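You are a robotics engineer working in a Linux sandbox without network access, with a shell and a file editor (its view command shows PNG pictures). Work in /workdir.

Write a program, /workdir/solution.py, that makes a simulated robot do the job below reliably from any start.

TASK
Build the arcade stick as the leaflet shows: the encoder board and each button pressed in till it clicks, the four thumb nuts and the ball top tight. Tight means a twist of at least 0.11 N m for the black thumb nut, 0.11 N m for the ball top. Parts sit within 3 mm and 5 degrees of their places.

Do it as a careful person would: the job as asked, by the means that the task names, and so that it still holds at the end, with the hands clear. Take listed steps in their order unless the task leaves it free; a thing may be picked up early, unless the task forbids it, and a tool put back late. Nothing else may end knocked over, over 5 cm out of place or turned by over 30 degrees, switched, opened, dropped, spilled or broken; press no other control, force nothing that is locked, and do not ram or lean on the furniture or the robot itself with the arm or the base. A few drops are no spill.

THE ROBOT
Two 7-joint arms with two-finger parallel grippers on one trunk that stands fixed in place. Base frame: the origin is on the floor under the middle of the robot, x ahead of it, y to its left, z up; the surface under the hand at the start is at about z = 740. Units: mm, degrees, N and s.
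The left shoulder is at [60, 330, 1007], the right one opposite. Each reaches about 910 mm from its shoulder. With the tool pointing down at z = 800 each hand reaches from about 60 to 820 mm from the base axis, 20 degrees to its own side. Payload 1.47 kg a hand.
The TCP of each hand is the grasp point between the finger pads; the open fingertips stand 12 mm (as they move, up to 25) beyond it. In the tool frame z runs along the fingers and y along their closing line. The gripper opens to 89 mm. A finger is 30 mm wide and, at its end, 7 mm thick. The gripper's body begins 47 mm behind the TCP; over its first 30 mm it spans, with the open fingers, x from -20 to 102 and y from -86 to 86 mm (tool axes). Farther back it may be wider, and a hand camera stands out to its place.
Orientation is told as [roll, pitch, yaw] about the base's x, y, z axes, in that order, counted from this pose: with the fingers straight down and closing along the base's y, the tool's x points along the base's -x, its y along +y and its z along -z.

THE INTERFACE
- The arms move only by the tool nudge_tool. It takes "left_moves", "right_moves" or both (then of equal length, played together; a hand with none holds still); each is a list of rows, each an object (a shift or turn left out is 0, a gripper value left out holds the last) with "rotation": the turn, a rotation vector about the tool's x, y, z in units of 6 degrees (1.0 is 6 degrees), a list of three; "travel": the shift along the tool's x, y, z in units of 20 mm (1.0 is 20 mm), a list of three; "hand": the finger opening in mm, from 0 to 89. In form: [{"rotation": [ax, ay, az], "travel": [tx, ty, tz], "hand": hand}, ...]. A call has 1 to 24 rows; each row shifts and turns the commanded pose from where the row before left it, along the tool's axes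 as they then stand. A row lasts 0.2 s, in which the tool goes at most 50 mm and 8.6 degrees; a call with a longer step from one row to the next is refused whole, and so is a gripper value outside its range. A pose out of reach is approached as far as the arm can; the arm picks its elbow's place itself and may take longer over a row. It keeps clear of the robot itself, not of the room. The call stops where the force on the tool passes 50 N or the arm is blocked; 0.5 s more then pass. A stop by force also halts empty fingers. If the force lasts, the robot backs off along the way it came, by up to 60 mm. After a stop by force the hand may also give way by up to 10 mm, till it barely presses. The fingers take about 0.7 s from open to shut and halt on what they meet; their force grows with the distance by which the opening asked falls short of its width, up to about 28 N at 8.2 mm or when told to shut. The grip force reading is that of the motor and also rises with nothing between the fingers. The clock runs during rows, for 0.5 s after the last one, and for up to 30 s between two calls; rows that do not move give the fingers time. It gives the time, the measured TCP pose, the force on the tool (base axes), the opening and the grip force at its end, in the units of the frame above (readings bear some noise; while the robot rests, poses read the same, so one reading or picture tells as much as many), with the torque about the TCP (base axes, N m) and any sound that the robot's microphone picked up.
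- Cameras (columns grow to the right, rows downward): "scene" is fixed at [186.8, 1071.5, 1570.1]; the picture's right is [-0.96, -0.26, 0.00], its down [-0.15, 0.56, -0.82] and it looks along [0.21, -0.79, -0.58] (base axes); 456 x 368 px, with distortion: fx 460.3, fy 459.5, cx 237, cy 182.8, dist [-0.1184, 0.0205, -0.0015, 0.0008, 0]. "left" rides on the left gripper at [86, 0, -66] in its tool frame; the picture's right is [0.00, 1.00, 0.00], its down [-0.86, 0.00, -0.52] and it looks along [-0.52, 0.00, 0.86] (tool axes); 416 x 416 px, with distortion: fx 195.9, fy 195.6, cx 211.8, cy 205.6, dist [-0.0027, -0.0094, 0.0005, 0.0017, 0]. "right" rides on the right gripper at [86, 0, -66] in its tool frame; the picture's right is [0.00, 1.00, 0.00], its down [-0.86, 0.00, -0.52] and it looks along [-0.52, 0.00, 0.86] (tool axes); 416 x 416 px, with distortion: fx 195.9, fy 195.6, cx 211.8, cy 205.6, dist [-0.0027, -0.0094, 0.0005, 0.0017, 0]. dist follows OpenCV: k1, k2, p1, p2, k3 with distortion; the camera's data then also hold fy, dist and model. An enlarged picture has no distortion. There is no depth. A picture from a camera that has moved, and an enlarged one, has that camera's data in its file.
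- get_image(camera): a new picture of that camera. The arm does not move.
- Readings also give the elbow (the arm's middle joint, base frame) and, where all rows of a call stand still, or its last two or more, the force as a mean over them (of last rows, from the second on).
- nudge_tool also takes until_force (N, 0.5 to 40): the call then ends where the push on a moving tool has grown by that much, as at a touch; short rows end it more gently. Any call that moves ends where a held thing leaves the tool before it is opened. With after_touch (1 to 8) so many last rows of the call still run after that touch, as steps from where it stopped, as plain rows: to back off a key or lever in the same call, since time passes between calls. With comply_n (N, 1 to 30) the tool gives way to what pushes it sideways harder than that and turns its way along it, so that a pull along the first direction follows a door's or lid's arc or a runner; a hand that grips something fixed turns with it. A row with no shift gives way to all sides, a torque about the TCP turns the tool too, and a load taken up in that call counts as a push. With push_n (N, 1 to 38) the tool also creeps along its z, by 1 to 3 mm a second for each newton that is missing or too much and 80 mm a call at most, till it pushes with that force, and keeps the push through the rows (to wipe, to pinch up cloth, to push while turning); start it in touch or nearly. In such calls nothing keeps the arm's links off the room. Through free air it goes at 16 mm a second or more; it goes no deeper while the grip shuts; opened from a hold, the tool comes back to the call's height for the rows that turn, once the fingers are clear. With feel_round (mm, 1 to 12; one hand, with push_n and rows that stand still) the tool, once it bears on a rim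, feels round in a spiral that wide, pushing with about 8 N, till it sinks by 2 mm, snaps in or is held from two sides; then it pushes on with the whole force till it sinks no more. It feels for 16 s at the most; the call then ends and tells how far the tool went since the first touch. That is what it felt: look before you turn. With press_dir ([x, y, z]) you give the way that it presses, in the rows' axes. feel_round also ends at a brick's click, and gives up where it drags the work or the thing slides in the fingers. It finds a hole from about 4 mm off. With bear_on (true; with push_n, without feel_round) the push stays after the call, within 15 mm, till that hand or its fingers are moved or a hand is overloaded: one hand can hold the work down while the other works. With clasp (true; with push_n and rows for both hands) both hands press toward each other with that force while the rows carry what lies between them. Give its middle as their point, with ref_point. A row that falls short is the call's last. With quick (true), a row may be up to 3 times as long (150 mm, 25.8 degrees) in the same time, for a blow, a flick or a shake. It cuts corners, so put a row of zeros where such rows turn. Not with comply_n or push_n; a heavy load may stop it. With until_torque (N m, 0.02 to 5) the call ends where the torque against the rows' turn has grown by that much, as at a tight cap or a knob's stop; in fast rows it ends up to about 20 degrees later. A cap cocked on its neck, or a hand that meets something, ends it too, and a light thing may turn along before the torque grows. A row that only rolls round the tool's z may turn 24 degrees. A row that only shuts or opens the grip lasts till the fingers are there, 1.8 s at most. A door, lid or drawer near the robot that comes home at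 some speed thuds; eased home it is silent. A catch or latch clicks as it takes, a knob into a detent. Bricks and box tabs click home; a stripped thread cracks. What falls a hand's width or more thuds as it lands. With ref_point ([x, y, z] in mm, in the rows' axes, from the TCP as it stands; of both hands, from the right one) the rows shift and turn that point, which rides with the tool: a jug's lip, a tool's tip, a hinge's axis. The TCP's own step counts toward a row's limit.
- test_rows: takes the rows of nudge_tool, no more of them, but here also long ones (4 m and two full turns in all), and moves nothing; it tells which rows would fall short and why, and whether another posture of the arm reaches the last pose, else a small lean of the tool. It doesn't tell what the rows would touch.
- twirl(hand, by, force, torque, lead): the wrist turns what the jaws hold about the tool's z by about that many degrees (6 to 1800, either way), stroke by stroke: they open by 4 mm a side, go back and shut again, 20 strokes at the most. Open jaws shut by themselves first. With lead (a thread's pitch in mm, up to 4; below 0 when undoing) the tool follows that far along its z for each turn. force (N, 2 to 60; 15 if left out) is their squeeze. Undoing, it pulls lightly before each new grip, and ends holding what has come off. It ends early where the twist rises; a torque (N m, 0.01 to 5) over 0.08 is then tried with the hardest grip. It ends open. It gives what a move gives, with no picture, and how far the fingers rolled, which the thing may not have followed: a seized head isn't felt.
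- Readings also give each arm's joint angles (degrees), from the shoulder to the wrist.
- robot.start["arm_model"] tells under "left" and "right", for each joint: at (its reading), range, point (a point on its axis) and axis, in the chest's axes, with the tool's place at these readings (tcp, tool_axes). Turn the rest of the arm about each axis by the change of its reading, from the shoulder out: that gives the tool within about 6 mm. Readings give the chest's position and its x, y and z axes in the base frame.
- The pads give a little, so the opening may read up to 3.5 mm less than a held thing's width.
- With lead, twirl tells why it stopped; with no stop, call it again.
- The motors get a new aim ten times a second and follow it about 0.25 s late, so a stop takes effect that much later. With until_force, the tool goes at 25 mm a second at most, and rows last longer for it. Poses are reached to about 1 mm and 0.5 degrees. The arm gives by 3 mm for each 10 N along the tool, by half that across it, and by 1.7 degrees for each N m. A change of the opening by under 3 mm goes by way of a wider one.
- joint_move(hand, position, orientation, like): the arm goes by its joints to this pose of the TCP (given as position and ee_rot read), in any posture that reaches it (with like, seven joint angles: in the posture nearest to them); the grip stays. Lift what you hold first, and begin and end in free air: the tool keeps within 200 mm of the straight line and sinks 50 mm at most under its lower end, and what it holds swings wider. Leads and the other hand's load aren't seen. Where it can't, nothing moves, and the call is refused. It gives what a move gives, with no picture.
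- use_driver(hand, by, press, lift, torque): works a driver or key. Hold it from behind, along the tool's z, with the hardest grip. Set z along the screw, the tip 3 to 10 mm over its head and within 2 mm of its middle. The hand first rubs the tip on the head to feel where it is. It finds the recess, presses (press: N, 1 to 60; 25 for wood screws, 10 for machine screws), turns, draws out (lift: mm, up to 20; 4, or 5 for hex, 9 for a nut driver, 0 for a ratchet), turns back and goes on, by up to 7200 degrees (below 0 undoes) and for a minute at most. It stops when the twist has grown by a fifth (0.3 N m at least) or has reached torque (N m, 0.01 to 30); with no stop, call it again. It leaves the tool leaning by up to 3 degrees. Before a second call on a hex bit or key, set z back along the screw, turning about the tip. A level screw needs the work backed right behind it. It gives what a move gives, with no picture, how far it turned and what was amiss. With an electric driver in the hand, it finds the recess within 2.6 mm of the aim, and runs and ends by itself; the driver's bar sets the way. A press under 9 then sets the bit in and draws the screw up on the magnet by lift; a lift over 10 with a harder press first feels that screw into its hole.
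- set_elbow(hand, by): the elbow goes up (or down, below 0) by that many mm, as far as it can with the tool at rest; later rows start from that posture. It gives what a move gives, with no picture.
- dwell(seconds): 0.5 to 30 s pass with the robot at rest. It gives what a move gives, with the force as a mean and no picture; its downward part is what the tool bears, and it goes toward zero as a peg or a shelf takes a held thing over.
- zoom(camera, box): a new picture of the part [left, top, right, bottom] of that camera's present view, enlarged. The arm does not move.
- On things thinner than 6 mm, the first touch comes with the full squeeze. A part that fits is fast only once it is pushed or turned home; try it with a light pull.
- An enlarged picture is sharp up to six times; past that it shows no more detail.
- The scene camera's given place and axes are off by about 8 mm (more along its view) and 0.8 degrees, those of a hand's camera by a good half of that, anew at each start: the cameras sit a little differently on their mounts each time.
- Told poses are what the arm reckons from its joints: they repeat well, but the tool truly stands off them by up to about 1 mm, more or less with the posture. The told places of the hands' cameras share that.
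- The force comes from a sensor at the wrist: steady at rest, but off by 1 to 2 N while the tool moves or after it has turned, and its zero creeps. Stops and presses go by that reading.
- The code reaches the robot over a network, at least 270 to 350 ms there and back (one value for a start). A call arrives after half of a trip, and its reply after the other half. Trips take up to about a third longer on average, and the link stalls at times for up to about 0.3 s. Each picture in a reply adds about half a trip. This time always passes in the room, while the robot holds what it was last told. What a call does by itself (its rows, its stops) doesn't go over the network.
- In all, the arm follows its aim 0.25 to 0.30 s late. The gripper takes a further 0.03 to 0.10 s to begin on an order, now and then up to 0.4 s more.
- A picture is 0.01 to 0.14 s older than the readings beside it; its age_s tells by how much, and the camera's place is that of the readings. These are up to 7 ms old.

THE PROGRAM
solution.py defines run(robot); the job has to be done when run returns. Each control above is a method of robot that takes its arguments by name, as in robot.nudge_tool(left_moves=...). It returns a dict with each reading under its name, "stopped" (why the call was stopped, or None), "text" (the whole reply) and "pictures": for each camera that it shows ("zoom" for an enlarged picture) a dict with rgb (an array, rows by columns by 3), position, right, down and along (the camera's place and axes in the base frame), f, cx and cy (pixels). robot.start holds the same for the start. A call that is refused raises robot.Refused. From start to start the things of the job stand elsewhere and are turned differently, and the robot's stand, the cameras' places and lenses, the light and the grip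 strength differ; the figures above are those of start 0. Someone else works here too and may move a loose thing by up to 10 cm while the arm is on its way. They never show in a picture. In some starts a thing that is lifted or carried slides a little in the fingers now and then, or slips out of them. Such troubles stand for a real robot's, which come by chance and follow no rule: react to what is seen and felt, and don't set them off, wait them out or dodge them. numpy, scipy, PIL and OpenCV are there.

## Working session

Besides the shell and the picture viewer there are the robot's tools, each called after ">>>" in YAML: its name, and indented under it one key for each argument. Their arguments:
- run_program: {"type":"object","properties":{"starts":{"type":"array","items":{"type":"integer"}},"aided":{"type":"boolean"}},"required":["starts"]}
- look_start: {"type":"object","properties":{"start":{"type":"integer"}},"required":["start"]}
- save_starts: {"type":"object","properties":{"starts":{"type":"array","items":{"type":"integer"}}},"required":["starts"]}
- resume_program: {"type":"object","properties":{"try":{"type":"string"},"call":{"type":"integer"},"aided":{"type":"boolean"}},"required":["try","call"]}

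Start 0 reads:
time_s: 0.0
left_position: [389.8, 41.2, 1058.0]
left_ee_rot: [0.0, 0.0, 0.0]
left_wrist_force: [0.0, 0.0, 0.0]
left_wrist_torque: [0.0, 0.0, 0.0]
left_gripper_width: 88.8
left_finger_force: 0.0
left_joint angles: [33.2, -8.1, 7.4, 110.7, 1.1, 77.3, -139.7]
left_elbow: [65.1, 319.2, 1304.0]
right_position: [422.7, -347.3, 1064.8]
right_ee_rot: [0.0, 0.0, 0.0]
right_wrist_force: [0.0, 0.0, 0.0]
right_wrist_torque: [0.0, 0.0, 0.0]
right_gripper_width: 88.8
right_finger_force: 0.1
right_joint angles: [-67.2, -38.0, 46.7, 121.5, 26.7, 87.0, 151.3]
right_elbow: [36.0, -175.0, 1260.0]
chest position: [0.1, -0.0, 1007.1]
chest axes: [[1.0, 0.0, 0.0], [0.0, 1.0, 0.0], [0.0, 0.0, 1.0]]
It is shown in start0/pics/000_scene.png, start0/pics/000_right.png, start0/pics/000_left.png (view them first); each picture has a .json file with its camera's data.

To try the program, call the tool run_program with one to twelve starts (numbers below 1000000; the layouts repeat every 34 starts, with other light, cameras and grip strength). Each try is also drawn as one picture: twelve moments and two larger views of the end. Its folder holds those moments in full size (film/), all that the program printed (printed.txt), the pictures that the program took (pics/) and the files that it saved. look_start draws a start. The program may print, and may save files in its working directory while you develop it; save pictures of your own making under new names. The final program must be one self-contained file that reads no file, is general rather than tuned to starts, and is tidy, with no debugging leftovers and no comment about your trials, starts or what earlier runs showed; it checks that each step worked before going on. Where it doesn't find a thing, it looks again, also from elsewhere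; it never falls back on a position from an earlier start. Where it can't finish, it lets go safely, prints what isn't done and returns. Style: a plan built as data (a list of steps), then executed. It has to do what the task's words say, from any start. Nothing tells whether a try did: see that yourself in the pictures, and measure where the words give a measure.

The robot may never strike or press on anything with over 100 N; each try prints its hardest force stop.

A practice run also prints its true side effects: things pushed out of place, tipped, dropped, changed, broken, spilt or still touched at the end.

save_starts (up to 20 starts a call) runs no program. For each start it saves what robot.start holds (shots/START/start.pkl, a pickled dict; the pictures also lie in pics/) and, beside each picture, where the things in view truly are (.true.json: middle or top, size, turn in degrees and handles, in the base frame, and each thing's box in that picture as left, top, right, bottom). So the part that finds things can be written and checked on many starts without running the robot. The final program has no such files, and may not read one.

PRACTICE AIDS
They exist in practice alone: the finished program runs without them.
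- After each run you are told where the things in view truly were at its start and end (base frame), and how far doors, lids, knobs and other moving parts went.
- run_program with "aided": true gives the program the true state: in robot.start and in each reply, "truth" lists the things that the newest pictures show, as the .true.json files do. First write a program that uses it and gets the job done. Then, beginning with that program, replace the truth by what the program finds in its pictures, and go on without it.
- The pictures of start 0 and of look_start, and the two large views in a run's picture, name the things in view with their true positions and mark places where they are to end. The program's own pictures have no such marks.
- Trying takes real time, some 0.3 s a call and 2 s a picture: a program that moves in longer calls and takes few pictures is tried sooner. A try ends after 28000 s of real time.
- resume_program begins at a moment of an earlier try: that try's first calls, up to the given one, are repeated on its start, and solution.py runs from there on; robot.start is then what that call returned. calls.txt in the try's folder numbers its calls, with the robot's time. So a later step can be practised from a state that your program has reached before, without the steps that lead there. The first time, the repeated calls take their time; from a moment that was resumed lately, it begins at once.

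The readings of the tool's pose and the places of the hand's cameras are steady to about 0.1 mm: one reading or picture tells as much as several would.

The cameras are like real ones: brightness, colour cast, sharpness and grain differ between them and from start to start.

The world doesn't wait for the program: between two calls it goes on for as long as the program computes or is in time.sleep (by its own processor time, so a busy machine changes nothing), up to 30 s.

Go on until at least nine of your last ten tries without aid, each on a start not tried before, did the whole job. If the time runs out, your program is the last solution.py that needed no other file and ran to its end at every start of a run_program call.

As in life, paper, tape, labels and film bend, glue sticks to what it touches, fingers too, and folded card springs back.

```bash
cd /workdir; ls -laR . | head -60; cat start0/pics/*.json
```

```text
.:
total 16
drwxr-xr-x  4 agent agent 4096 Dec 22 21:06 .
drwxr-xr-x 22 root  root  4096 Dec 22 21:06 ..
drwxr-xr-x  2 agent agent 4096 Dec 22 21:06 pics
drwxr-xr-x  3 agent agent 4096 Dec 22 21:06 start0

./pics:
total 8
drwxr-xr-x 2 agent agent 4096 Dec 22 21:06 .
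drwxr-xr-x 4 agent agent 4096 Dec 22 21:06 ..

./start0:
total 12
drwxr-xr-x 3 agent agent 4096 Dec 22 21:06 .
drwxr-xr-x 4 agent agent 4096 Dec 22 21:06 ..
drwxr-xr-x 2 agent agent 4096 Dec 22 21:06 pics

./start0/pics:
total 776
drwxr-xr-x 2 agent agent   4096 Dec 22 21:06 .
drwxr-xr-x 3 agent agent   4096 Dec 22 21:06 ..
-rw-r--r-- 1 agent agent    273 Jan  1  1970 000_left.json
-rw-r--r-- 1 agent agent 259956 Jan  1  1970 000_left.png
-rw-r--r-- 1 agent agent    273 Jan  1  1970 000_right.json
-rw-r--r-- 1 agent agent 225070 Jan  1  1970 000_right.png
-rw-r--r-- 1 agent agent    277 Jan  1  1970 000_scene.json
-rw-r--r-- 1 agent agent 285284 Jan  1  1970 000_scene.png
{"position": [302.9, 41.5, 1123.9], "right": [0.0012, 1.0, -0.0007], "down": [0.8556, -0.0006, 0.5175], "along": [0.5175, -0.0012, -0.8556], "f": 195.9, "cx": 211.8, "cy": 205.6, "fy": 195.6, "dist": [-0.0027, -0.0094, 0.0005, 0.0017, 0], "model": "radial", "age_s": 0.017}{"position": [335.5, -346.0, 1131.1], "right": [0.0012, 1.0, -0.0007], "down": [0.856, -0.0007, 0.5169], "along": [0.5169, -0.0011, -0.856], "f": 195.9, "cx": 211.8, "cy": 205.6, "fy": 195.6, "dist": [-0.0027, -0.0094, 0.0005, 0.0017, 0], "model": "radial", "age_s": 0.027}{"position": [186.8, 1071.5, 1570.1], "right": [-0.9649, -0.2625, 0.0], "down": [-0.1519, 0.5584, -0.8156], "along": [0.2141, -0.7869, -0.5787], "f": 460.3, "cx": 237.0, "cy": 182.8, "fy": 459.5, "dist": [-0.1184, 0.0205, -0.0015, 0.0008, 0], "model": "radial", "age_s": 0.033}
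```

View /workdir/start0/pics/000_scene.png

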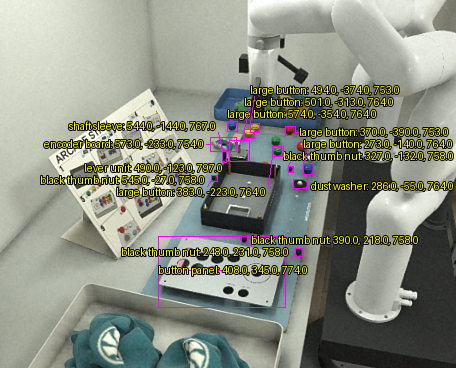

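View /workdir/start0/pics/000_right.png

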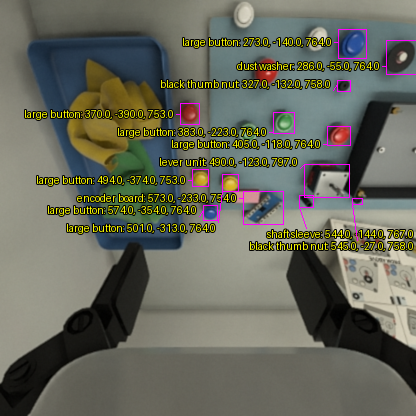

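View /workdir/start0/pics/000_left.png

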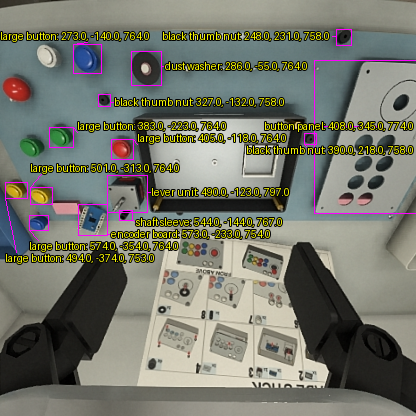

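>>> save_starts:
  starts: [0,1,2,3,4,5,6,7,8,9,10,11,12,13,14,15,16,17,18,19]

```text
shots/0: start.pkl, pics/000_scene.true.json, pics/000_right.true.json, pics/000_left.true.json
shots/1: start.pkl, pics/000_scene.true.json, pics/000_right.true.json, pics/000_left.true.json
shots/2: start.pkl, pics/000_scene.true.json, pics/000_right.true.json, pics/000_left.true.json
shots/3: start.pkl, pics/000_scene.true.json, pics/000_right.true.json, pics/000_left.true.json
shots/4: start.pkl, pics/000_scene.true.json, pics/000_right.true.json, pics/000_left.true.json
shots/5: start.pkl, pics/000_scene.true.json, pics/000_right.true.json, pics/000_left.true.json
shots/6: start.pkl, pics/000_scene.true.json, pics/000_right.true.json, pics/000_left.true.json
shots/7: start.pkl, pics/000_scene.true.json, pics/000_right.true.json, pics/000_left.true.json
shots/8: start.pkl, pics/000_scene.true.json, pics/000_right.true.json, pics/000_left.true.json
shots/9: start.pkl, pics/000_scene.true.json, pics/000_right.true.json, pics/000_left.true.json
shots/10: start.pkl, pics/000_scene.true.json, pics/000_right.true.json, pics/000_left.true.json
shots/11: start.pkl, pics/000_scene.true.json, pics/000_right.true.json, pics/000_left.true.json
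shots/12: start.pkl, pics/000_scene.true.json, pics/000_right.true.json, pics/000_left.true.json
shots/13: start.pkl, pics/000_scene.true.json, pics/000_right.true.json, pics/000_left.true.json
shots/14: start.pkl, pics/000_scene.true.json, pics/000_right.true.json, pics/000_left.true.json
shots/15: start.pkl, pics/000_scene.true.json, pics/000_right.true.json, pics/000_left.true.json
shots/16: start.pkl, pics/000_scene.true.json, pics/000_right.true.json, pics/000_left.true.json
shots/17: start.pkl, pics/000_scene.true.json, pics/000_right.true.json, pics/000_left.true.json
shots/18: start.pkl, pics/000_scene.true.json, pics/000_right.true.json, pics/000_left.true.json
shots/19: start.pkl, pics/000_scene.true.json, pics/000_right.true.json, pics/000_left.true.json
```

```bash
cd /workdir; nproc; free -g; python3 -c "import cv2, numpy, scipy, sys; print(cv2.__version__, numpy.__version__, scipy.__version__, sys.version)"; pip list 2>/dev/null; ls -R shots | head -30; cat shots/0/pics/*scene.true.json
```

```text
2
               total        used        free      shared  buff/cache   available
Mem:               3           0           3           0           0           3
Swap:              0           0           0
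4.12.0 2.3.5 1.16.1 3.13.15 (main, Aug  5 2026, 12:25:43) [GCC 15.3.0]
shots:
0
1
10
11
12
13
14
15
16
17
18
19
2
3
4
5
6
7
8
9

shots/0:
pics
start.pkl

shots/0/pics:
000_left.json
000_left.png
000_left.true.json
{"time_s": 0.0, "things": [{"name": "lever unit", "centre": [490.0, -123.0, 797.0], "size": [52.0, 52.0, 92.0], "yaw": 179.0, "tilt": 0, "foot_top_z": [751.0, 843.0], "box": [229, 140, 249, 161]}, {"name": "button panel", "centre": [408.0, 345.0, 774.0], "size": [260.0, 170.0, 3.0], "yaw": 0.0, "tilt": 0, "foot_top_z": [773.0, 776.0], "box": [158, 236, 285, 307]}, {"name": "shaft sleeve", "centre": [544.0, -144.0, 767.0], "size": [14.0, 14.0, 33.0], "yaw": 50.0, "tilt": 0, "foot_top_z": [751.0, 784.0], "box": [222, 150, 226, 162]}, {"name": "dust washer", "centre": [286.0, -55.0, 764.0], "size": [42.0, 42.0, 2.0], "yaw": -90.0, "tilt": 0, "foot_top_z": [763.0, 765.0], "box": [293, 179, 307, 188]}, {"name": "encoder board", "centre": [573.0, -233.0, 754.0], "size": [88.0, 44.0, 17.0], "yaw": 146.0, "tilt": 10, "foot_top_z": [738.0, 771.0], "box": [210, 137, 236, 151]}, {"name": "black thumb nut", "centre": [327.0, -132.0, 758.0], "size": [16.0, 16.0, 14.0], "yaw": 131.0, "tilt": 0, "foot_top_z": [751.0, 765.0], "box": [288, 166, 293, 172]}, {"name": "black thumb nut", "centre": [248.0, 231.0, 758.0], "size": [16.0, 16.0, 14.0], "yaw": -62.0, "tilt": 0, "foot_top_z": [751.0, 765.0], "box": [295, 248, 302, 256]}, {"name": "black thumb nut", "centre": [390.0, 218.0, 758.0], "size": [16.0, 16.0, 14.0], "yaw": 42.0, "tilt": 0, "foot_top_z": [751.0, 765.0], "box": [241, 236, 247, 243]}, {"name": "black thumb nut", "centre": [545.0, -27.0, 758.0], "size": [16.0, 16.0, 14.0], "yaw": -96.0, "tilt": 0, "foot_top_z": [751.0, 765.0], "box": [211, 175, 217, 181]}, {"name": "large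 button", "centre": [273.0, -140.0, 764.0], "size": [33.0, 33.0, 26.0], "yaw": 61.0, "tilt": 0, "foot_top_z": [751.0, 777.0], "box": [303, 163, 313, 174]}, {"name": "large button", "centre": [574.0, -354.0, 764.0], "size": [33.0, 33.0, 26.0], "yaw": 80.0, "tilt": 0, "foot_top_z": [751.0, 777.0], "box": [227, 121, 237, 131]}, {"name": "large button", "centre": [405.0, -118.0, 764.0], "size": [33.0, 33.0, 26.0], "yaw": 134.0, "tilt": 0, "foot_top_z": [751.0, 777.0]}, {"name": "large button", "centre": [370.0, -390.0, 753.0], "size": [33.0, 33.0, 26.0], "yaw": -177.0, "tilt": 0, "foot_top_z": [740.0, 766.0], "box": [285, 126, 295, 135]}, {"name": "large button", "centre": [501.0, -313.0, 764.0], "size": [33.0, 33.0, 26.0], "yaw": -153.0, "tilt": 0, "foot_top_z": [751.0, 777.0], "box": [244, 129, 254, 138]}, {"name": "large button", "centre": [494.0, -374.0, 753.0], "size": [33.0, 33.0, 26.0], "yaw": -81.0, "tilt": 0, "foot_top_z": [740.0, 766.0], "box": [250, 123, 259, 132]}, {"name": "large button", "centre": [383.0, -223.0, 764.0], "size": [33.0, 33.0, 26.0], "yaw": -32.0, "tilt": 0, "foot_top_z": [751.0, 777.0], "box": [272, 146, 283, 156]}]}
```

```bash
cd /workdir; cat > /tmp/a.py <<'E'
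import json,glob,pickle
for s in range(0,20):
    th={}
    for f in sorted(glob.glob(f'shots/{s}/pics/*.true.json')):
        for t in json.load(open(f))['things']:
            t.pop('box',None)
            th[(t['name'],tuple(t.get('centre',t.get('top',[]))))]=t
    print('---',s)
    if s<4:
      for k in sorted(th): print(th[k])
d=pickle.load(open('shots/0/start.pkl','rb'))
for k,v in d.items():
    if k!='pictures': print(k,':',v)
print({k:{a:(b.shape if hasattr(b,'shape') else b) for a,b in v.items()} for k,v in d['pictures'].items()})
E
python3 /tmp/a.py
```

```text
--- 0
{'name': 'black thumb nut', 'centre': [248.0, 231.0, 758.0], 'size': [16.0, 16.0, 14.0], 'yaw': -62.0, 'tilt': 0, 'foot_top_z': [751.0, 765.0]}
{'name': 'black thumb nut', 'centre': [327.0, -132.0, 758.0], 'size': [16.0, 16.0, 14.0], 'yaw': 131.0, 'tilt': 0, 'foot_top_z': [751.0, 765.0]}
{'name': 'black thumb nut', 'centre': [390.0, 218.0, 758.0], 'size': [16.0, 16.0, 14.0], 'yaw': 42.0, 'tilt': 0, 'foot_top_z': [751.0, 765.0]}
{'name': 'black thumb nut', 'centre': [545.0, -27.0, 758.0], 'size': [16.0, 16.0, 14.0], 'yaw': -96.0, 'tilt': 0, 'foot_top_z': [751.0, 765.0]}
{'name': 'button panel', 'centre': [408.0, 345.0, 774.0], 'size': [260.0, 170.0, 3.0], 'yaw': 0.0, 'tilt': 0, 'foot_top_z': [773.0, 776.0]}
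{'name': 'dust washer', 'centre': [286.0, -55.0, 764.0], 'size': [42.0, 42.0, 2.0], 'yaw': -90.0, 'tilt': 0, 'foot_top_z': [763.0, 765.0]}
{'name': 'encoder board', 'centre': [573.0, -233.0, 754.0], 'size': [88.0, 44.0, 17.0], 'yaw': 146.0, 'tilt': 10, 'foot_top_z': [738.0, 771.0]}
{'name': 'large button', 'centre': [273.0, -140.0, 764.0], 'size': [33.0, 33.0, 26.0], 'yaw': 61.0, 'tilt': 0, 'foot_top_z': [751.0, 777.0]}
{'name': 'large button', 'centre': [370.0, -390.0, 753.0], 'size': [33.0, 33.0, 26.0], 'yaw': -177.0, 'tilt': 0, 'foot_top_z': [740.0, 766.0]}
{'name': 'large button', 'centre': [383.0, -223.0, 764.0], 'size': [33.0, 33.0, 26.0], 'yaw': -32.0, 'tilt': 0, 'foot_top_z': [751.0, 777.0]}
{'name': 'large button', 'centre': [405.0, -118.0, 764.0], 'size': [33.0, 33.0, 26.0], 'yaw': 134.0, 'tilt': 0, 'foot_top_z': [751.0, 777.0]}
{'name': 'large button', 'centre': [494.0, -374.0, 753.0], 'size': [33.0, 33.0, 26.0], 'yaw': -81.0, 'tilt': 0, 'foot_top_z': [740.0, 766.0]}
{'name': 'large button', 'centre': [501.0, -313.0, 764.0], 'size': [33.0, 33.0, 26.0], 'yaw': -153.0, 'tilt': 0, 'foot_top_z': [751.0, 777.0]}
{'name': 'large button', 'centre': [574.0, -354.0, 764.0], 'size': [33.0, 33.0, 26.0], 'yaw': 80.0, 'tilt': 0, 'foot_top_z': [751.0, 777.0]}
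{'name': 'lever unit', 'centre': [490.0, -123.0, 797.0], 'size': [52.0, 52.0, 92.0], 'yaw': 179.0, 'tilt': 0, 'foot_top_z': [751.0, 843.0]}
{'name': 'shaft sleeve', 'centre': [544.0, -144.0, 767.0], 'size': [14.0, 14.0, 33.0], 'yaw': 50.0, 'tilt': 0, 'foot_top_z': [751.0, 784.0]}
--- 1
{'name': 'black thumb nut', 'centre': [279.0, 277.0, 747.0], 'size': [16.0, 16.0, 14.0], 'yaw': 163.0, 'tilt': 0, 'foot_top_z': [740.0, 754.0]}
{'name': 'black thumb nut', 'centre': [314.0, 51.0, 758.0], 'size': [16.0, 16.0, 14.0], 'yaw': 88.0, 'tilt': 0, 'foot_top_z': [751.0, 765.0]}
{'name': 'black thumb nut', 'centre': [325.0, -134.0, 758.0], 'size': [16.0, 16.0, 14.0], 'yaw': 131.0, 'tilt': 0, 'foot_top_z': [751.0, 765.0]}
{'name': 'black thumb nut', 'centre': [368.0, 27.0, 758.0], 'size': [16.0, 16.0, 14.0], 'yaw': 77.0, 'tilt': 0, 'foot_top_z': [751.0, 765.0]}
{'name': 'button panel', 'centre': [458.0, 345.0, 774.0], 'size': [260.0, 170.0, 3.0], 'yaw': 0.0, 'tilt': 0, 'foot_top_z': [773.0, 776.0]}
{'name': 'dust washer', 'centre': [336.0, -55.0, 764.0], 'size': [42.0, 42.0, 2.0], 'yaw': -90.0, 'tilt': 0, 'foot_top_z': [763.0, 765.0]}
{'name': 'encoder board', 'centre': [609.0, -333.0, 753.0], 'size': [88.0, 44.0, 17.0], 'yaw': -126.0, 'tilt': 0, 'foot_top_z': [745.0, 762.0]}
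{'name': 'large button', 'centre': [261.0, -229.0, 755.0], 'size': [33.0, 33.0, 26.0], 'yaw': 122.0, 'tilt': 82, 'foot_top_z': [734.0, 776.0]}
{'name': 'large button', 'centre': [388.0, -258.0, 764.0], 'size': [33.0, 33.0, 26.0], 'yaw': -94.0, 'tilt': 0, 'foot_top_z': [751.0, 777.0]}
{'name': 'large button', 'centre': [429.0, -315.0, 764.0], 'size': [33.0, 33.0, 26.0], 'yaw': 127.0, 'tilt': 0, 'foot_top_z': [751.0, 777.0]}
{'name': 'large button', 'centre': [454.0, -379.0, 753.0], 'size': [33.0, 33.0, 26.0], 'yaw': -35.0, 'tilt': 0, 'foot_top_z': [740.0, 766.0]}
{'name': 'large button', 'centre': [534.0, -227.0, 764.0], 'size': [33.0, 33.0, 26.0], 'yaw': -16.0, 'tilt': 0, 'foot_top_z': [751.0, 777.0]}
{'name': 'large button', 'centre': [609.0, -28.0, 764.0], 'size': [33.0, 33.0, 26.0], 'yaw': 14.0, 'tilt': 0, 'foot_top_z': [751.0, 777.0]}
{'name': 'large button', 'centre': [626.0, -213.0, 764.0], 'size': [33.0, 33.0, 26.0], 'yaw': 163.0, 'tilt': 0, 'foot_top_z': [751.0, 777.0]}
{'name': 'lever unit', 'centre': [527.0, -146.0, 797.0], 'size': [52.0, 52.0, 92.0], 'yaw': -161.0, 'tilt': 0, 'foot_top_z': [751.0, 843.0]}
{'name': 'shaft sleeve', 'centre': [526.0, 227.0, 767.0], 'size': [14.0, 14.0, 33.0], 'yaw': -7.0, 'tilt': 0, 'foot_top_z': [751.0, 784.0]}
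--- 2
{'name': 'black thumb nut', 'centre': [209.0, 73.0, 747.0], 'size': [16.0, 16.0, 14.0], 'yaw': 102.0, 'tilt': 180, 'foot_top_z': [740.0, 754.0]}
{'name': 'black thumb nut', 'centre': [294.0, 278.0, 758.0], 'size': [16.0, 16.0, 14.0], 'yaw': -60.0, 'tilt': 0, 'foot_top_z': [751.0, 765.0]}
{'name': 'black thumb nut', 'centre': [512.0, 270.0, 758.0], 'size': [16.0, 16.0, 14.0], 'yaw': -112.0, 'tilt': 0, 'foot_top_z': [751.0, 765.0]}
{'name': 'black thumb nut', 'centre': [546.0, 273.0, 758.0], 'size': [16.0, 16.0, 14.0], 'yaw': 64.0, 'tilt': 0, 'foot_top_z': [751.0, 765.0]}
{'name': 'button panel', 'centre': [408.0, 395.0, 774.0], 'size': [260.0, 170.0, 3.0], 'yaw': 0.0, 'tilt': 0, 'foot_top_z': [773.0, 776.0]}
{'name': 'dust washer', 'centre': [286.0, -5.0, 764.0], 'size': [42.0, 42.0, 2.0], 'yaw': -90.0, 'tilt': 0, 'foot_top_z': [763.0, 765.0]}
{'name': 'encoder board', 'centre': [534.0, -126.0, 759.0], 'size': [88.0, 44.0, 17.0], 'yaw': -83.0, 'tilt': 0, 'foot_top_z': [751.0, 768.0]}
{'name': 'large button', 'centre': [243.0, -266.0, 764.0], 'size': [33.0, 33.0, 26.0], 'yaw': -24.0, 'tilt': 0, 'foot_top_z': [751.0, 777.0]}
{'name': 'large button', 'centre': [288.0, -128.0, 764.0], 'size': [33.0, 33.0, 26.0], 'yaw': -143.0, 'tilt': 0, 'foot_top_z': [751.0, 777.0]}
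{'name': 'large button', 'centre': [342.0, -231.0, 764.0], 'size': [33.0, 33.0, 26.0], 'yaw': -20.0, 'tilt': 0, 'foot_top_z': [751.0, 777.0]}
{'name': 'large button', 'centre': [450.0, -324.0, 753.0], 'size': [33.0, 33.0, 26.0], 'yaw': -158.0, 'tilt': 0, 'foot_top_z': [740.0, 766.0]}
{'name': 'large button', 'centre': [462.0, -66.0, 764.0], 'size': [33.0, 33.0, 26.0], 'yaw': -162.0, 'tilt': 0, 'foot_top_z': [751.0, 777.0]}
{'name': 'large button', 'centre': [551.0, -2.0, 764.0], 'size': [33.0, 33.0, 26.0], 'yaw': -88.0, 'tilt': 0, 'foot_top_z': [751.0, 777.0]}
{'name': 'large button', 'centre': [634.0, -201.0, 753.0], 'size': [33.0, 33.0, 26.0], 'yaw': 27.0, 'tilt': 0, 'foot_top_z': [740.0, 766.0]}
{'name': 'lever unit', 'centre': [608.0, -272.0, 786.0], 'size': [52.0, 52.0, 92.0], 'yaw': 3.0, 'tilt': 0, 'foot_top_z': [740.0, 832.0]}
{'name': 'shaft sleeve', 'centre': [400.0, -148.0, 767.0], 'size': [14.0, 14.0, 33.0], 'yaw': 8.0, 'tilt': 0, 'foot_top_z': [751.0, 784.0]}
--- 3
{'name': 'black thumb nut', 'centre': [314.0, 124.0, 758.0], 'size': [16.0, 16.0, 14.0], 'yaw': -70.0, 'tilt': 0, 'foot_top_z': [751.0, 765.0]}
{'name': 'black thumb nut', 'centre': [356.0, -139.0, 758.0], 'size': [16.0, 16.0, 14.0], 'yaw': 75.0, 'tilt': 0, 'foot_top_z': [751.0, 765.0]}
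{'name': 'black thumb nut', 'centre': [487.0, 359.0, 758.0], 'size': [16.0, 16.0, 14.0], 'yaw': -80.0, 'tilt': 0, 'foot_top_z': [751.0, 765.0]}
{'name': 'black thumb nut', 'centre': [556.0, 213.0, 758.0], 'size': [16.0, 16.0, 14.0], 'yaw': 142.0, 'tilt': 0, 'foot_top_z': [751.0, 765.0]}
{'name': 'button panel', 'centre': [458.0, 345.0, 774.0], 'size': [260.0, 170.0, 3.0], 'yaw': 0.0, 'tilt': 0, 'foot_top_z': [773.0, 776.0]}
{'name': 'dust washer', 'centre': [336.0, -55.0, 764.0], 'size': [42.0, 42.0, 2.0], 'yaw': -90.0, 'tilt': 0, 'foot_top_z': [763.0, 765.0]}
{'name': 'encoder board', 'centre': [612.0, -331.0, 759.0], 'size': [88.0, 44.0, 17.0], 'yaw': -88.0, 'tilt': 13, 'foot_top_z': [741.0, 777.0]}
{'name': 'large button', 'centre': [291.0, -132.0, 764.0], 'size': [33.0, 33.0, 26.0], 'yaw': -91.0, 'tilt': 0, 'foot_top_z': [751.0, 777.0]}
{'name': 'large button', 'centre': [308.0, -300.0, 764.0], 'size': [33.0, 33.0, 26.0], 'yaw': -84.0, 'tilt': 0, 'foot_top_z': [751.0, 777.0]}
{'name': 'large button', 'centre': [323.0, -214.0, 764.0], 'size': [33.0, 33.0, 26.0], 'yaw': -11.0, 'tilt': 0, 'foot_top_z': [751.0, 777.0]}
{'name': 'large button', 'centre': [379.0, -272.0, 764.0], 'size': [33.0, 33.0, 26.0], 'yaw': 53.0, 'tilt': 0, 'foot_top_z': [751.0, 777.0]}
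{'name': 'large button', 'centre': [387.0, -204.0, 764.0], 'size': [33.0, 33.0, 26.0], 'yaw': 149.0, 'tilt': 0, 'foot_top_z': [751.0, 777.0]}
{'name': 'large button', 'centre': [584.0, -143.0, 764.0], 'size': [33.0, 33.0, 26.0], 'yaw': -98.0, 'tilt': 0, 'foot_top_z': [751.0, 777.0]}
{'name': 'large button', 'centre': [608.0, -48.0, 764.0], 'size': [33.0, 33.0, 26.0], 'yaw': -68.0, 'tilt': 0, 'foot_top_z': [751.0, 777.0]}
{'name': 'lever unit', 'centre': [686.0, -282.0, 786.0], 'size': [52.0, 52.0, 92.0], 'yaw': 67.0, 'tilt': 0, 'foot_top_z': [740.0, 832.0]}
{'name': 'shaft sleeve', 'centre': [393.0, -123.0, 767.0], 'size': [14.0, 14.0, 33.0], 'yaw': 135.0, 'tilt': 0, 'foot_top_z': [751.0, 784.0]}
--- 4
--- 5
--- 6
--- 7
--- 8
--- 9
--- 10
--- 11
--- 12
--- 13
--- 14
--- 15
--- 16
--- 17
--- 18
--- 19
stopped : None
text : time_s: 0.0
left_position: [389.8, 41.2, 1058.0]
left_ee_rot: [0.0, 0.0, 0.0]
left_wrist_force: [0.0, 0.0, 0.0]
left_wrist_torque: [0.0, 0.0, 0.0]
left_gripper_width: 88.8
left_finger_force: 0.0
left_joint angles: [33.2, -8.1, 7.4, 110.7, 1.1, 77.3, -139.7]
left_elbow: [65.1, 319.2, 1304.0]
right_position: [422.7, -347.3, 1064.8]
right_ee_rot: [0.0, 0.0, 0.0]
right_wrist_force: [0.0, 0.0, 0.0]
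right_wrist_torque: [0.0, 0.0, 0.0]
right_gripper_width: 88.8
right_finger_force: 0.1
right_joint angles: [-67.2, -38.0, 46.7, 121.5, 26.7, 87.0, 151.3]
right_elbow: [36.0, -175.0, 1260.0]
chest position: [0.1, -0.0, 1007.1]
chest axes: [[1.0, 0.0, 0.0], [0.0, 1.0, 0.0], [0.0, 0.0, 1.0]]
time_s : 0.0
left_position : [389.8, 41.2, 1058.0]
left_ee_rot : [0.0, 0.0, 0.0]
left_wrist_force : [0.0, 0.0, 0.0]
left_wrist_torque : [0.0, 0.0, 0.0]
left_gripper_width : 88.8
left_finger_force : 0.0
left_joint angles : [33.2, -8.1, 7.4, 110.7, 1.1, 77.3, -139.7]
left_elbow : [65.1, 319.2, 1304.0]
right_position : [422.7, -347.3, 1064.8]
right_ee_rot : [0.0, 0.0, 0.0]
right_wrist_force : [0.0, 0.0, 0.0]
right_wrist_torque : [0.0, 0.0, 0.0]
right_gripper_width : 88.8
right_finger_force : 0.1
right_joint angles : [-67.2, -38.0, 46.7, 121.5, 26.7, 87.0, 151.3]
right_elbow : [36.0, -175.0, 1260.0]
chest position : [0.1, -0.0, 1007.1]
chest axes : [[1.0, 0.0, 0.0], [0.0, 1.0, 0.0], [0.0, 0.0, 1.0]]
arm_model : {'left': {'at': [33.18, -8.12, 7.44, 110.75, 1.05, 77.28, -139.68], 'range': [[-175.0, 175.0], [-116.0, 118.0], [-175.0, 175.0], [-3.0, 181.0], [-175.0, 175.0], [-95.0, 178.0], [-175.0, 175.0]], 'point': [[60.0, 330.0, 0.0], [60.0, 330.0, 0.0], [25.4, 352.6, 290.1], [64.8, 318.8, 297.4], [331.6, 90.5, 297.7], [331.6, 90.5, 297.7], [389.7, 41.3, 200.8]], 'axis': [[0.0, 0.0, -1.0], [0.5472, 0.837, 0.0], [0.1182, -0.0773, -0.99], [0.6499, 0.7598, 0.0183], [-0.744, 0.631, 0.2198], [0.6469, 0.7626, 0.0003], [-0.0005, 0.0, 1.0]], 'slides': [False, False, False, False, False, False, False], 'tcp': [389.7, 41.3, 51.0], 'tool_axes': [[-1.0, -0.0002, -0.0005], [-0.0002, 1.0, 0.0], [0.0005, 0.0, -1.0]]}, 'right': {'at': [-67.17, -38.0, 46.74, 121.51, 26.68, 87.01, 151.27], 'range': [[-175.0, 175.0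], [-116.0, 118.0], [-175.0, 175.0], [-3.0, 181.0], [-175.0, 175.0], [-95.0, 178.0], [-175.0, 175.0]], 'point': [[60.0, -330.0, 0.0], [60.0, -330.0, 0.0], [-10.0, -163.8, 230.9], [36.2, -175.1, 253.0], [356.1, -310.7, 304.3], [356.1, -310.7, 304.3], [422.7, -347.2, 207.3]], 'axis': [[0.0, 0.0, 1.0], [0.9216, 0.388, 0.0], [-0.2389, 0.5674, 0.788], [0.4089, 0.7949, -0.4483], [0.8757, -0.48, -0.0521], [0.4806, 0.8769, 0.0001], [0.0, 0.0001, -1.0]], 'slides': [False, False, False, False, False, False, False], 'tcp': [422.7, -347.2, 57.5], 'tool_axes': [[-1.0, -0.0001, 0.0], [-0.0001, 1.0, 0.0001], [0.0, 0.0001, -1.0]]}}
{'scene': {'position': (3,), 'right': (3,), 'down': (3,), 'along': (3,), 'f': 460.3, 'cx': 237.0, 'cy': 182.8, 'fy': 459.5, 'dist': (5,), 'model': 'radial', 'age_s': 0.033, 'rgb': (368, 456, 3)}, 'right': {'position': (3,), 'right': (3,), 'down': (3,), 'along': (3,), 'f': 195.9, 'cx': 211.8, 'cy': 205.6, 'fy': 195.6, 'dist': (5,), 'model': 'radial', 'age_s': 0.027, 'rgb': (416, 416, 3)}, 'left': {'position': (3,), 'right': (3,), 'down': (3,), 'along': (3,), 'f': 195.9, 'cx': 211.8, 'cy': 205.6, 'fy': 195.6, 'dist': (5,), 'model': 'radial', 'age_s': 0.017, 'rgb': (416, 416, 3)}}
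```

```bash
cd /workdir; mkdir -p my; cat > /tmp/b.py <<'E'
from PIL import Image
for name,rg in (('a',range(0,6)),('b',range(6,12)),('c',range(12,18))):
    W=Image.new('RGB',(416*6,416*2+368))
    for i,s in enumerate(rg):
        W.paste(Image.open(f'shots/{s}/pics/000_left.png'),(416*i,0))
        W.paste(Image.open(f'shots/{s}/pics/000_right.png'),(416*i,416))
        W.paste(Image.open(f'shots/{s}/pics/000_scene.png').crop((0,0,416,368)),(416*i,832))
    W.save(f'my/ov_{name}.png')
E
python3 /tmp/b.py
```

```text
(no output)
```

View /workdir/my/ov_a.png

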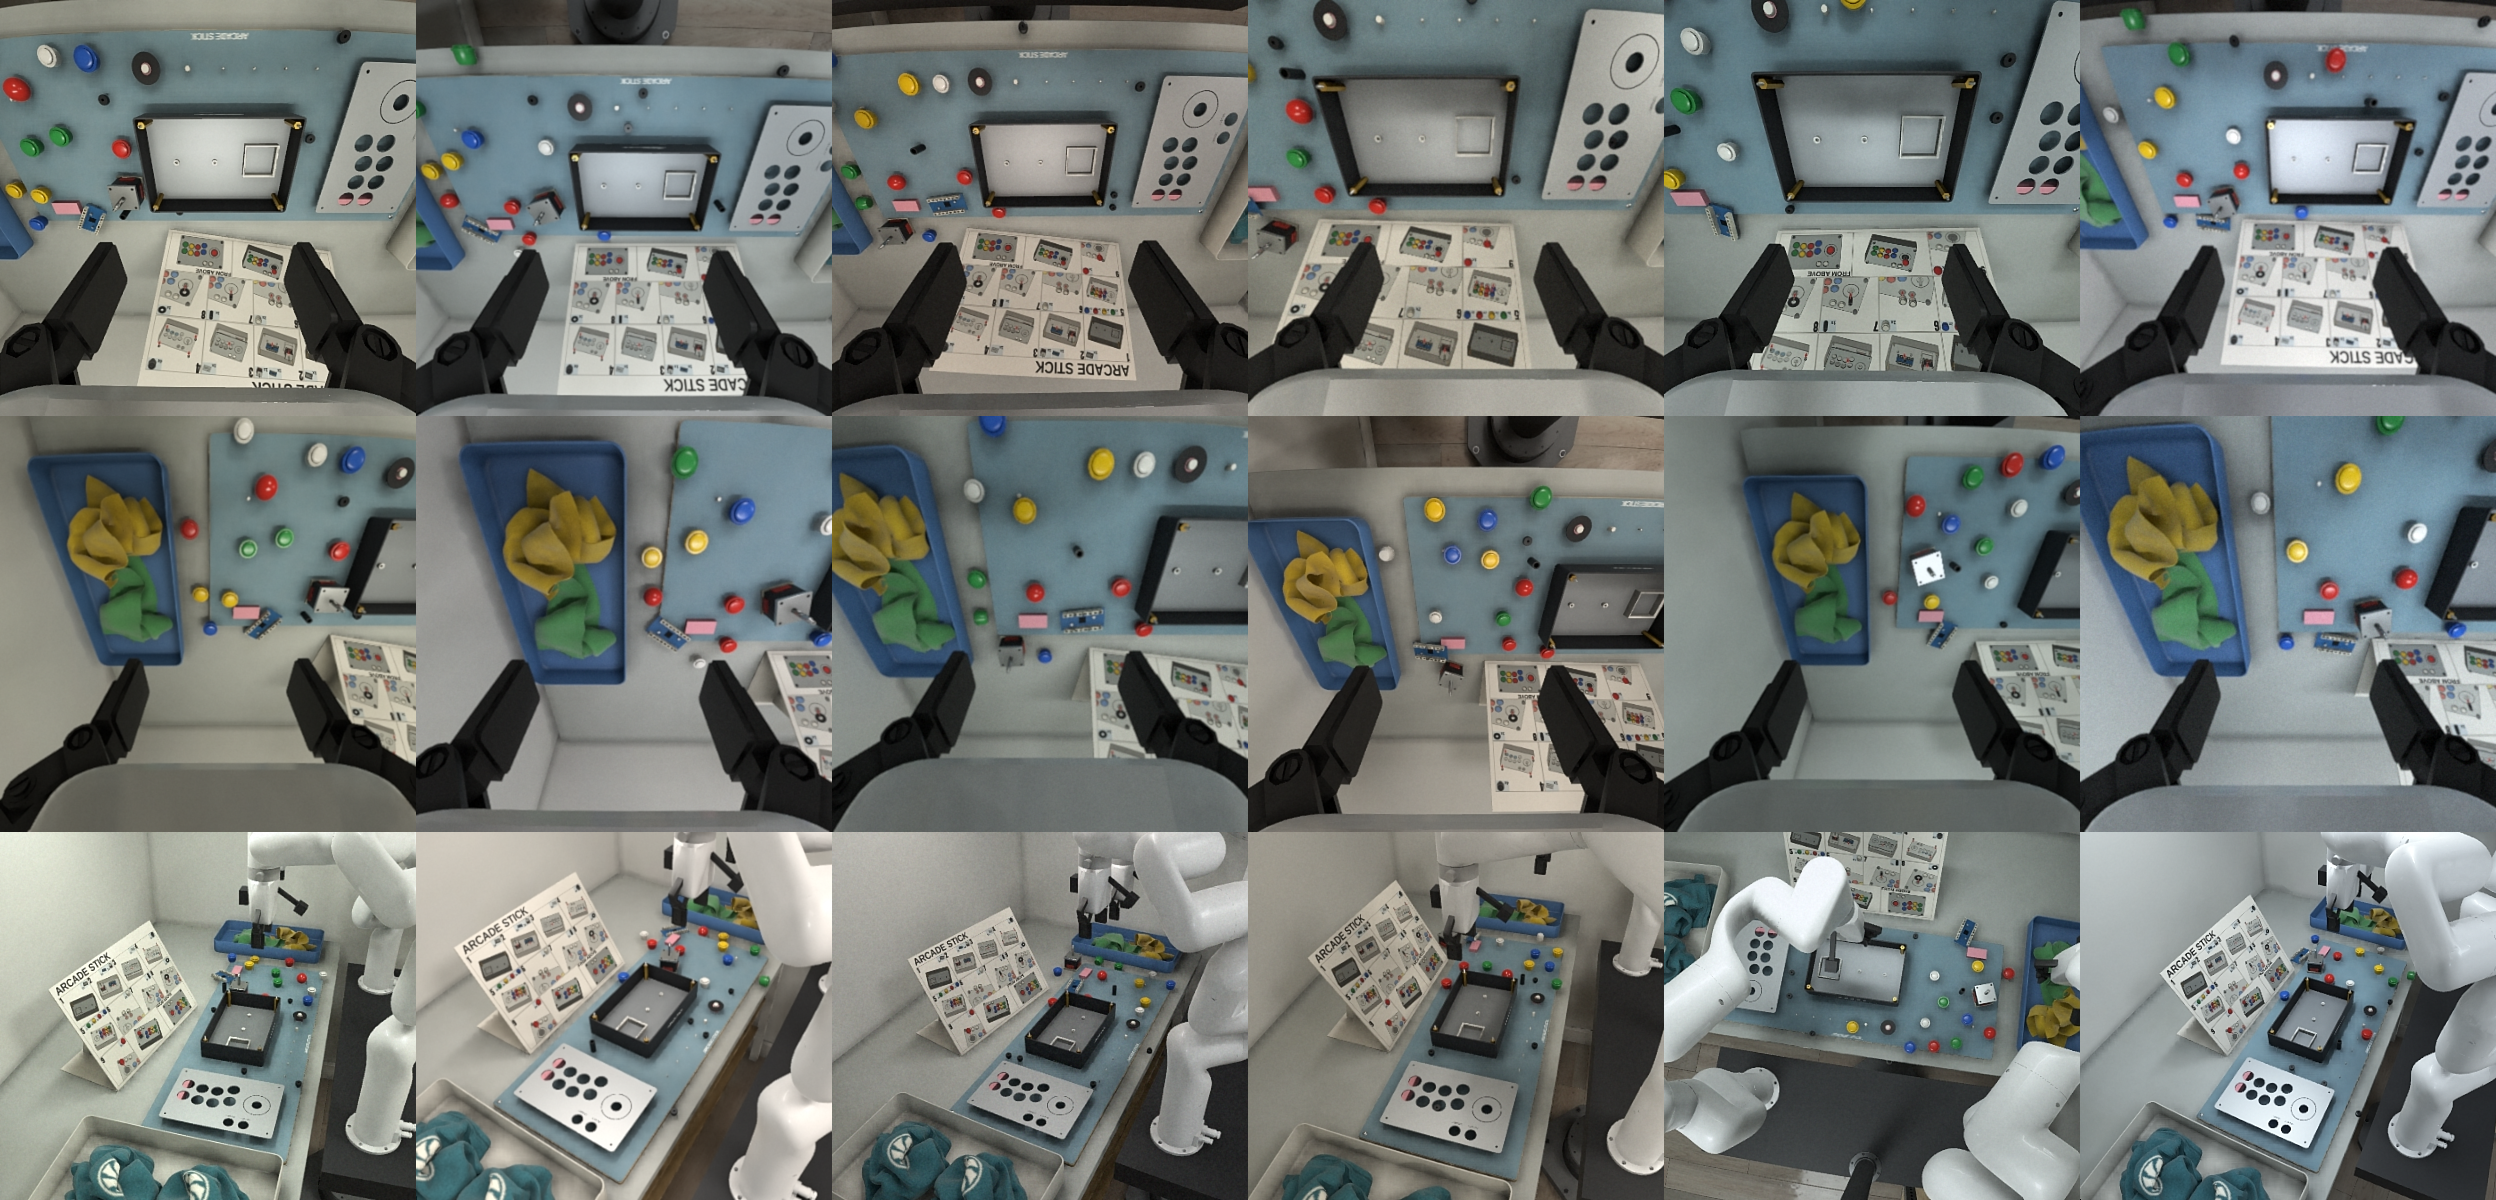

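>>> save_starts:
  starts: [20,21,22,23,24,25,26,27,28,29,30,31,32,33,34,35,36,37,68,69]

```text
shots/20: start.pkl, pics/000_scene.true.json, pics/000_right.true.json, pics/000_left.true.json
shots/21: start.pkl, pics/000_scene.true.json, pics/000_right.true.json, pics/000_left.true.json
shots/22: start.pkl, pics/000_scene.true.json, pics/000_right.true.json, pics/000_left.true.json
shots/23: start.pkl, pics/000_scene.true.json, pics/000_right.true.json, pics/000_left.true.json
shots/24: start.pkl, pics/000_scene.true.json, pics/000_right.true.json, pics/000_left.true.json
shots/25: start.pkl, pics/000_scene.true.json, pics/000_right.true.json, pics/000_left.true.json
shots/26: start.pkl, pics/000_scene.true.json, pics/000_right.true.json, pics/000_left.true.json
shots/27: start.pkl, pics/000_scene.true.json, pics/000_right.true.json, pics/000_left.true.json
shots/28: start.pkl, pics/000_scene.true.json, pics/000_right.true.json, pics/000_left.true.json
shots/29: start.pkl, pics/000_scene.true.json, pics/000_right.true.json, pics/000_left.true.json
shots/30: start.pkl, pics/000_scene.true.json, pics/000_right.true.json, pics/000_left.true.json
shots/31: start.pkl, pics/000_scene.true.json, pics/000_right.true.json, pics/000_left.true.json
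shots/32: start.pkl, pics/000_scene.true.json, pics/000_right.true.json, pics/000_left.true.json
shots/33: start.pkl, pics/000_scene.true.json, pics/000_right.true.json, pics/000_left.true.json
shots/34: start.pkl, pics/000_scene.true.json, pics/000_right.true.json, pics/000_left.true.json
shots/35: start.pkl, pics/000_scene.true.json, pics/000_right.true.json, pics/000_left.true.json
shots/36: start.pkl, pics/000_scene.true.json, pics/000_right.true.json, pics/000_left.true.json
shots/37: start.pkl, pics/000_scene.true.json, pics/000_right.true.json, pics/000_left.true.json
shots/68: start.pkl, pics/000_scene.true.json, pics/000_right.true.json, pics/000_left.true.json
shots/69: start.pkl, pics/000_scene.true.json, pics/000_right.true.json, pics/000_left.true.json
```

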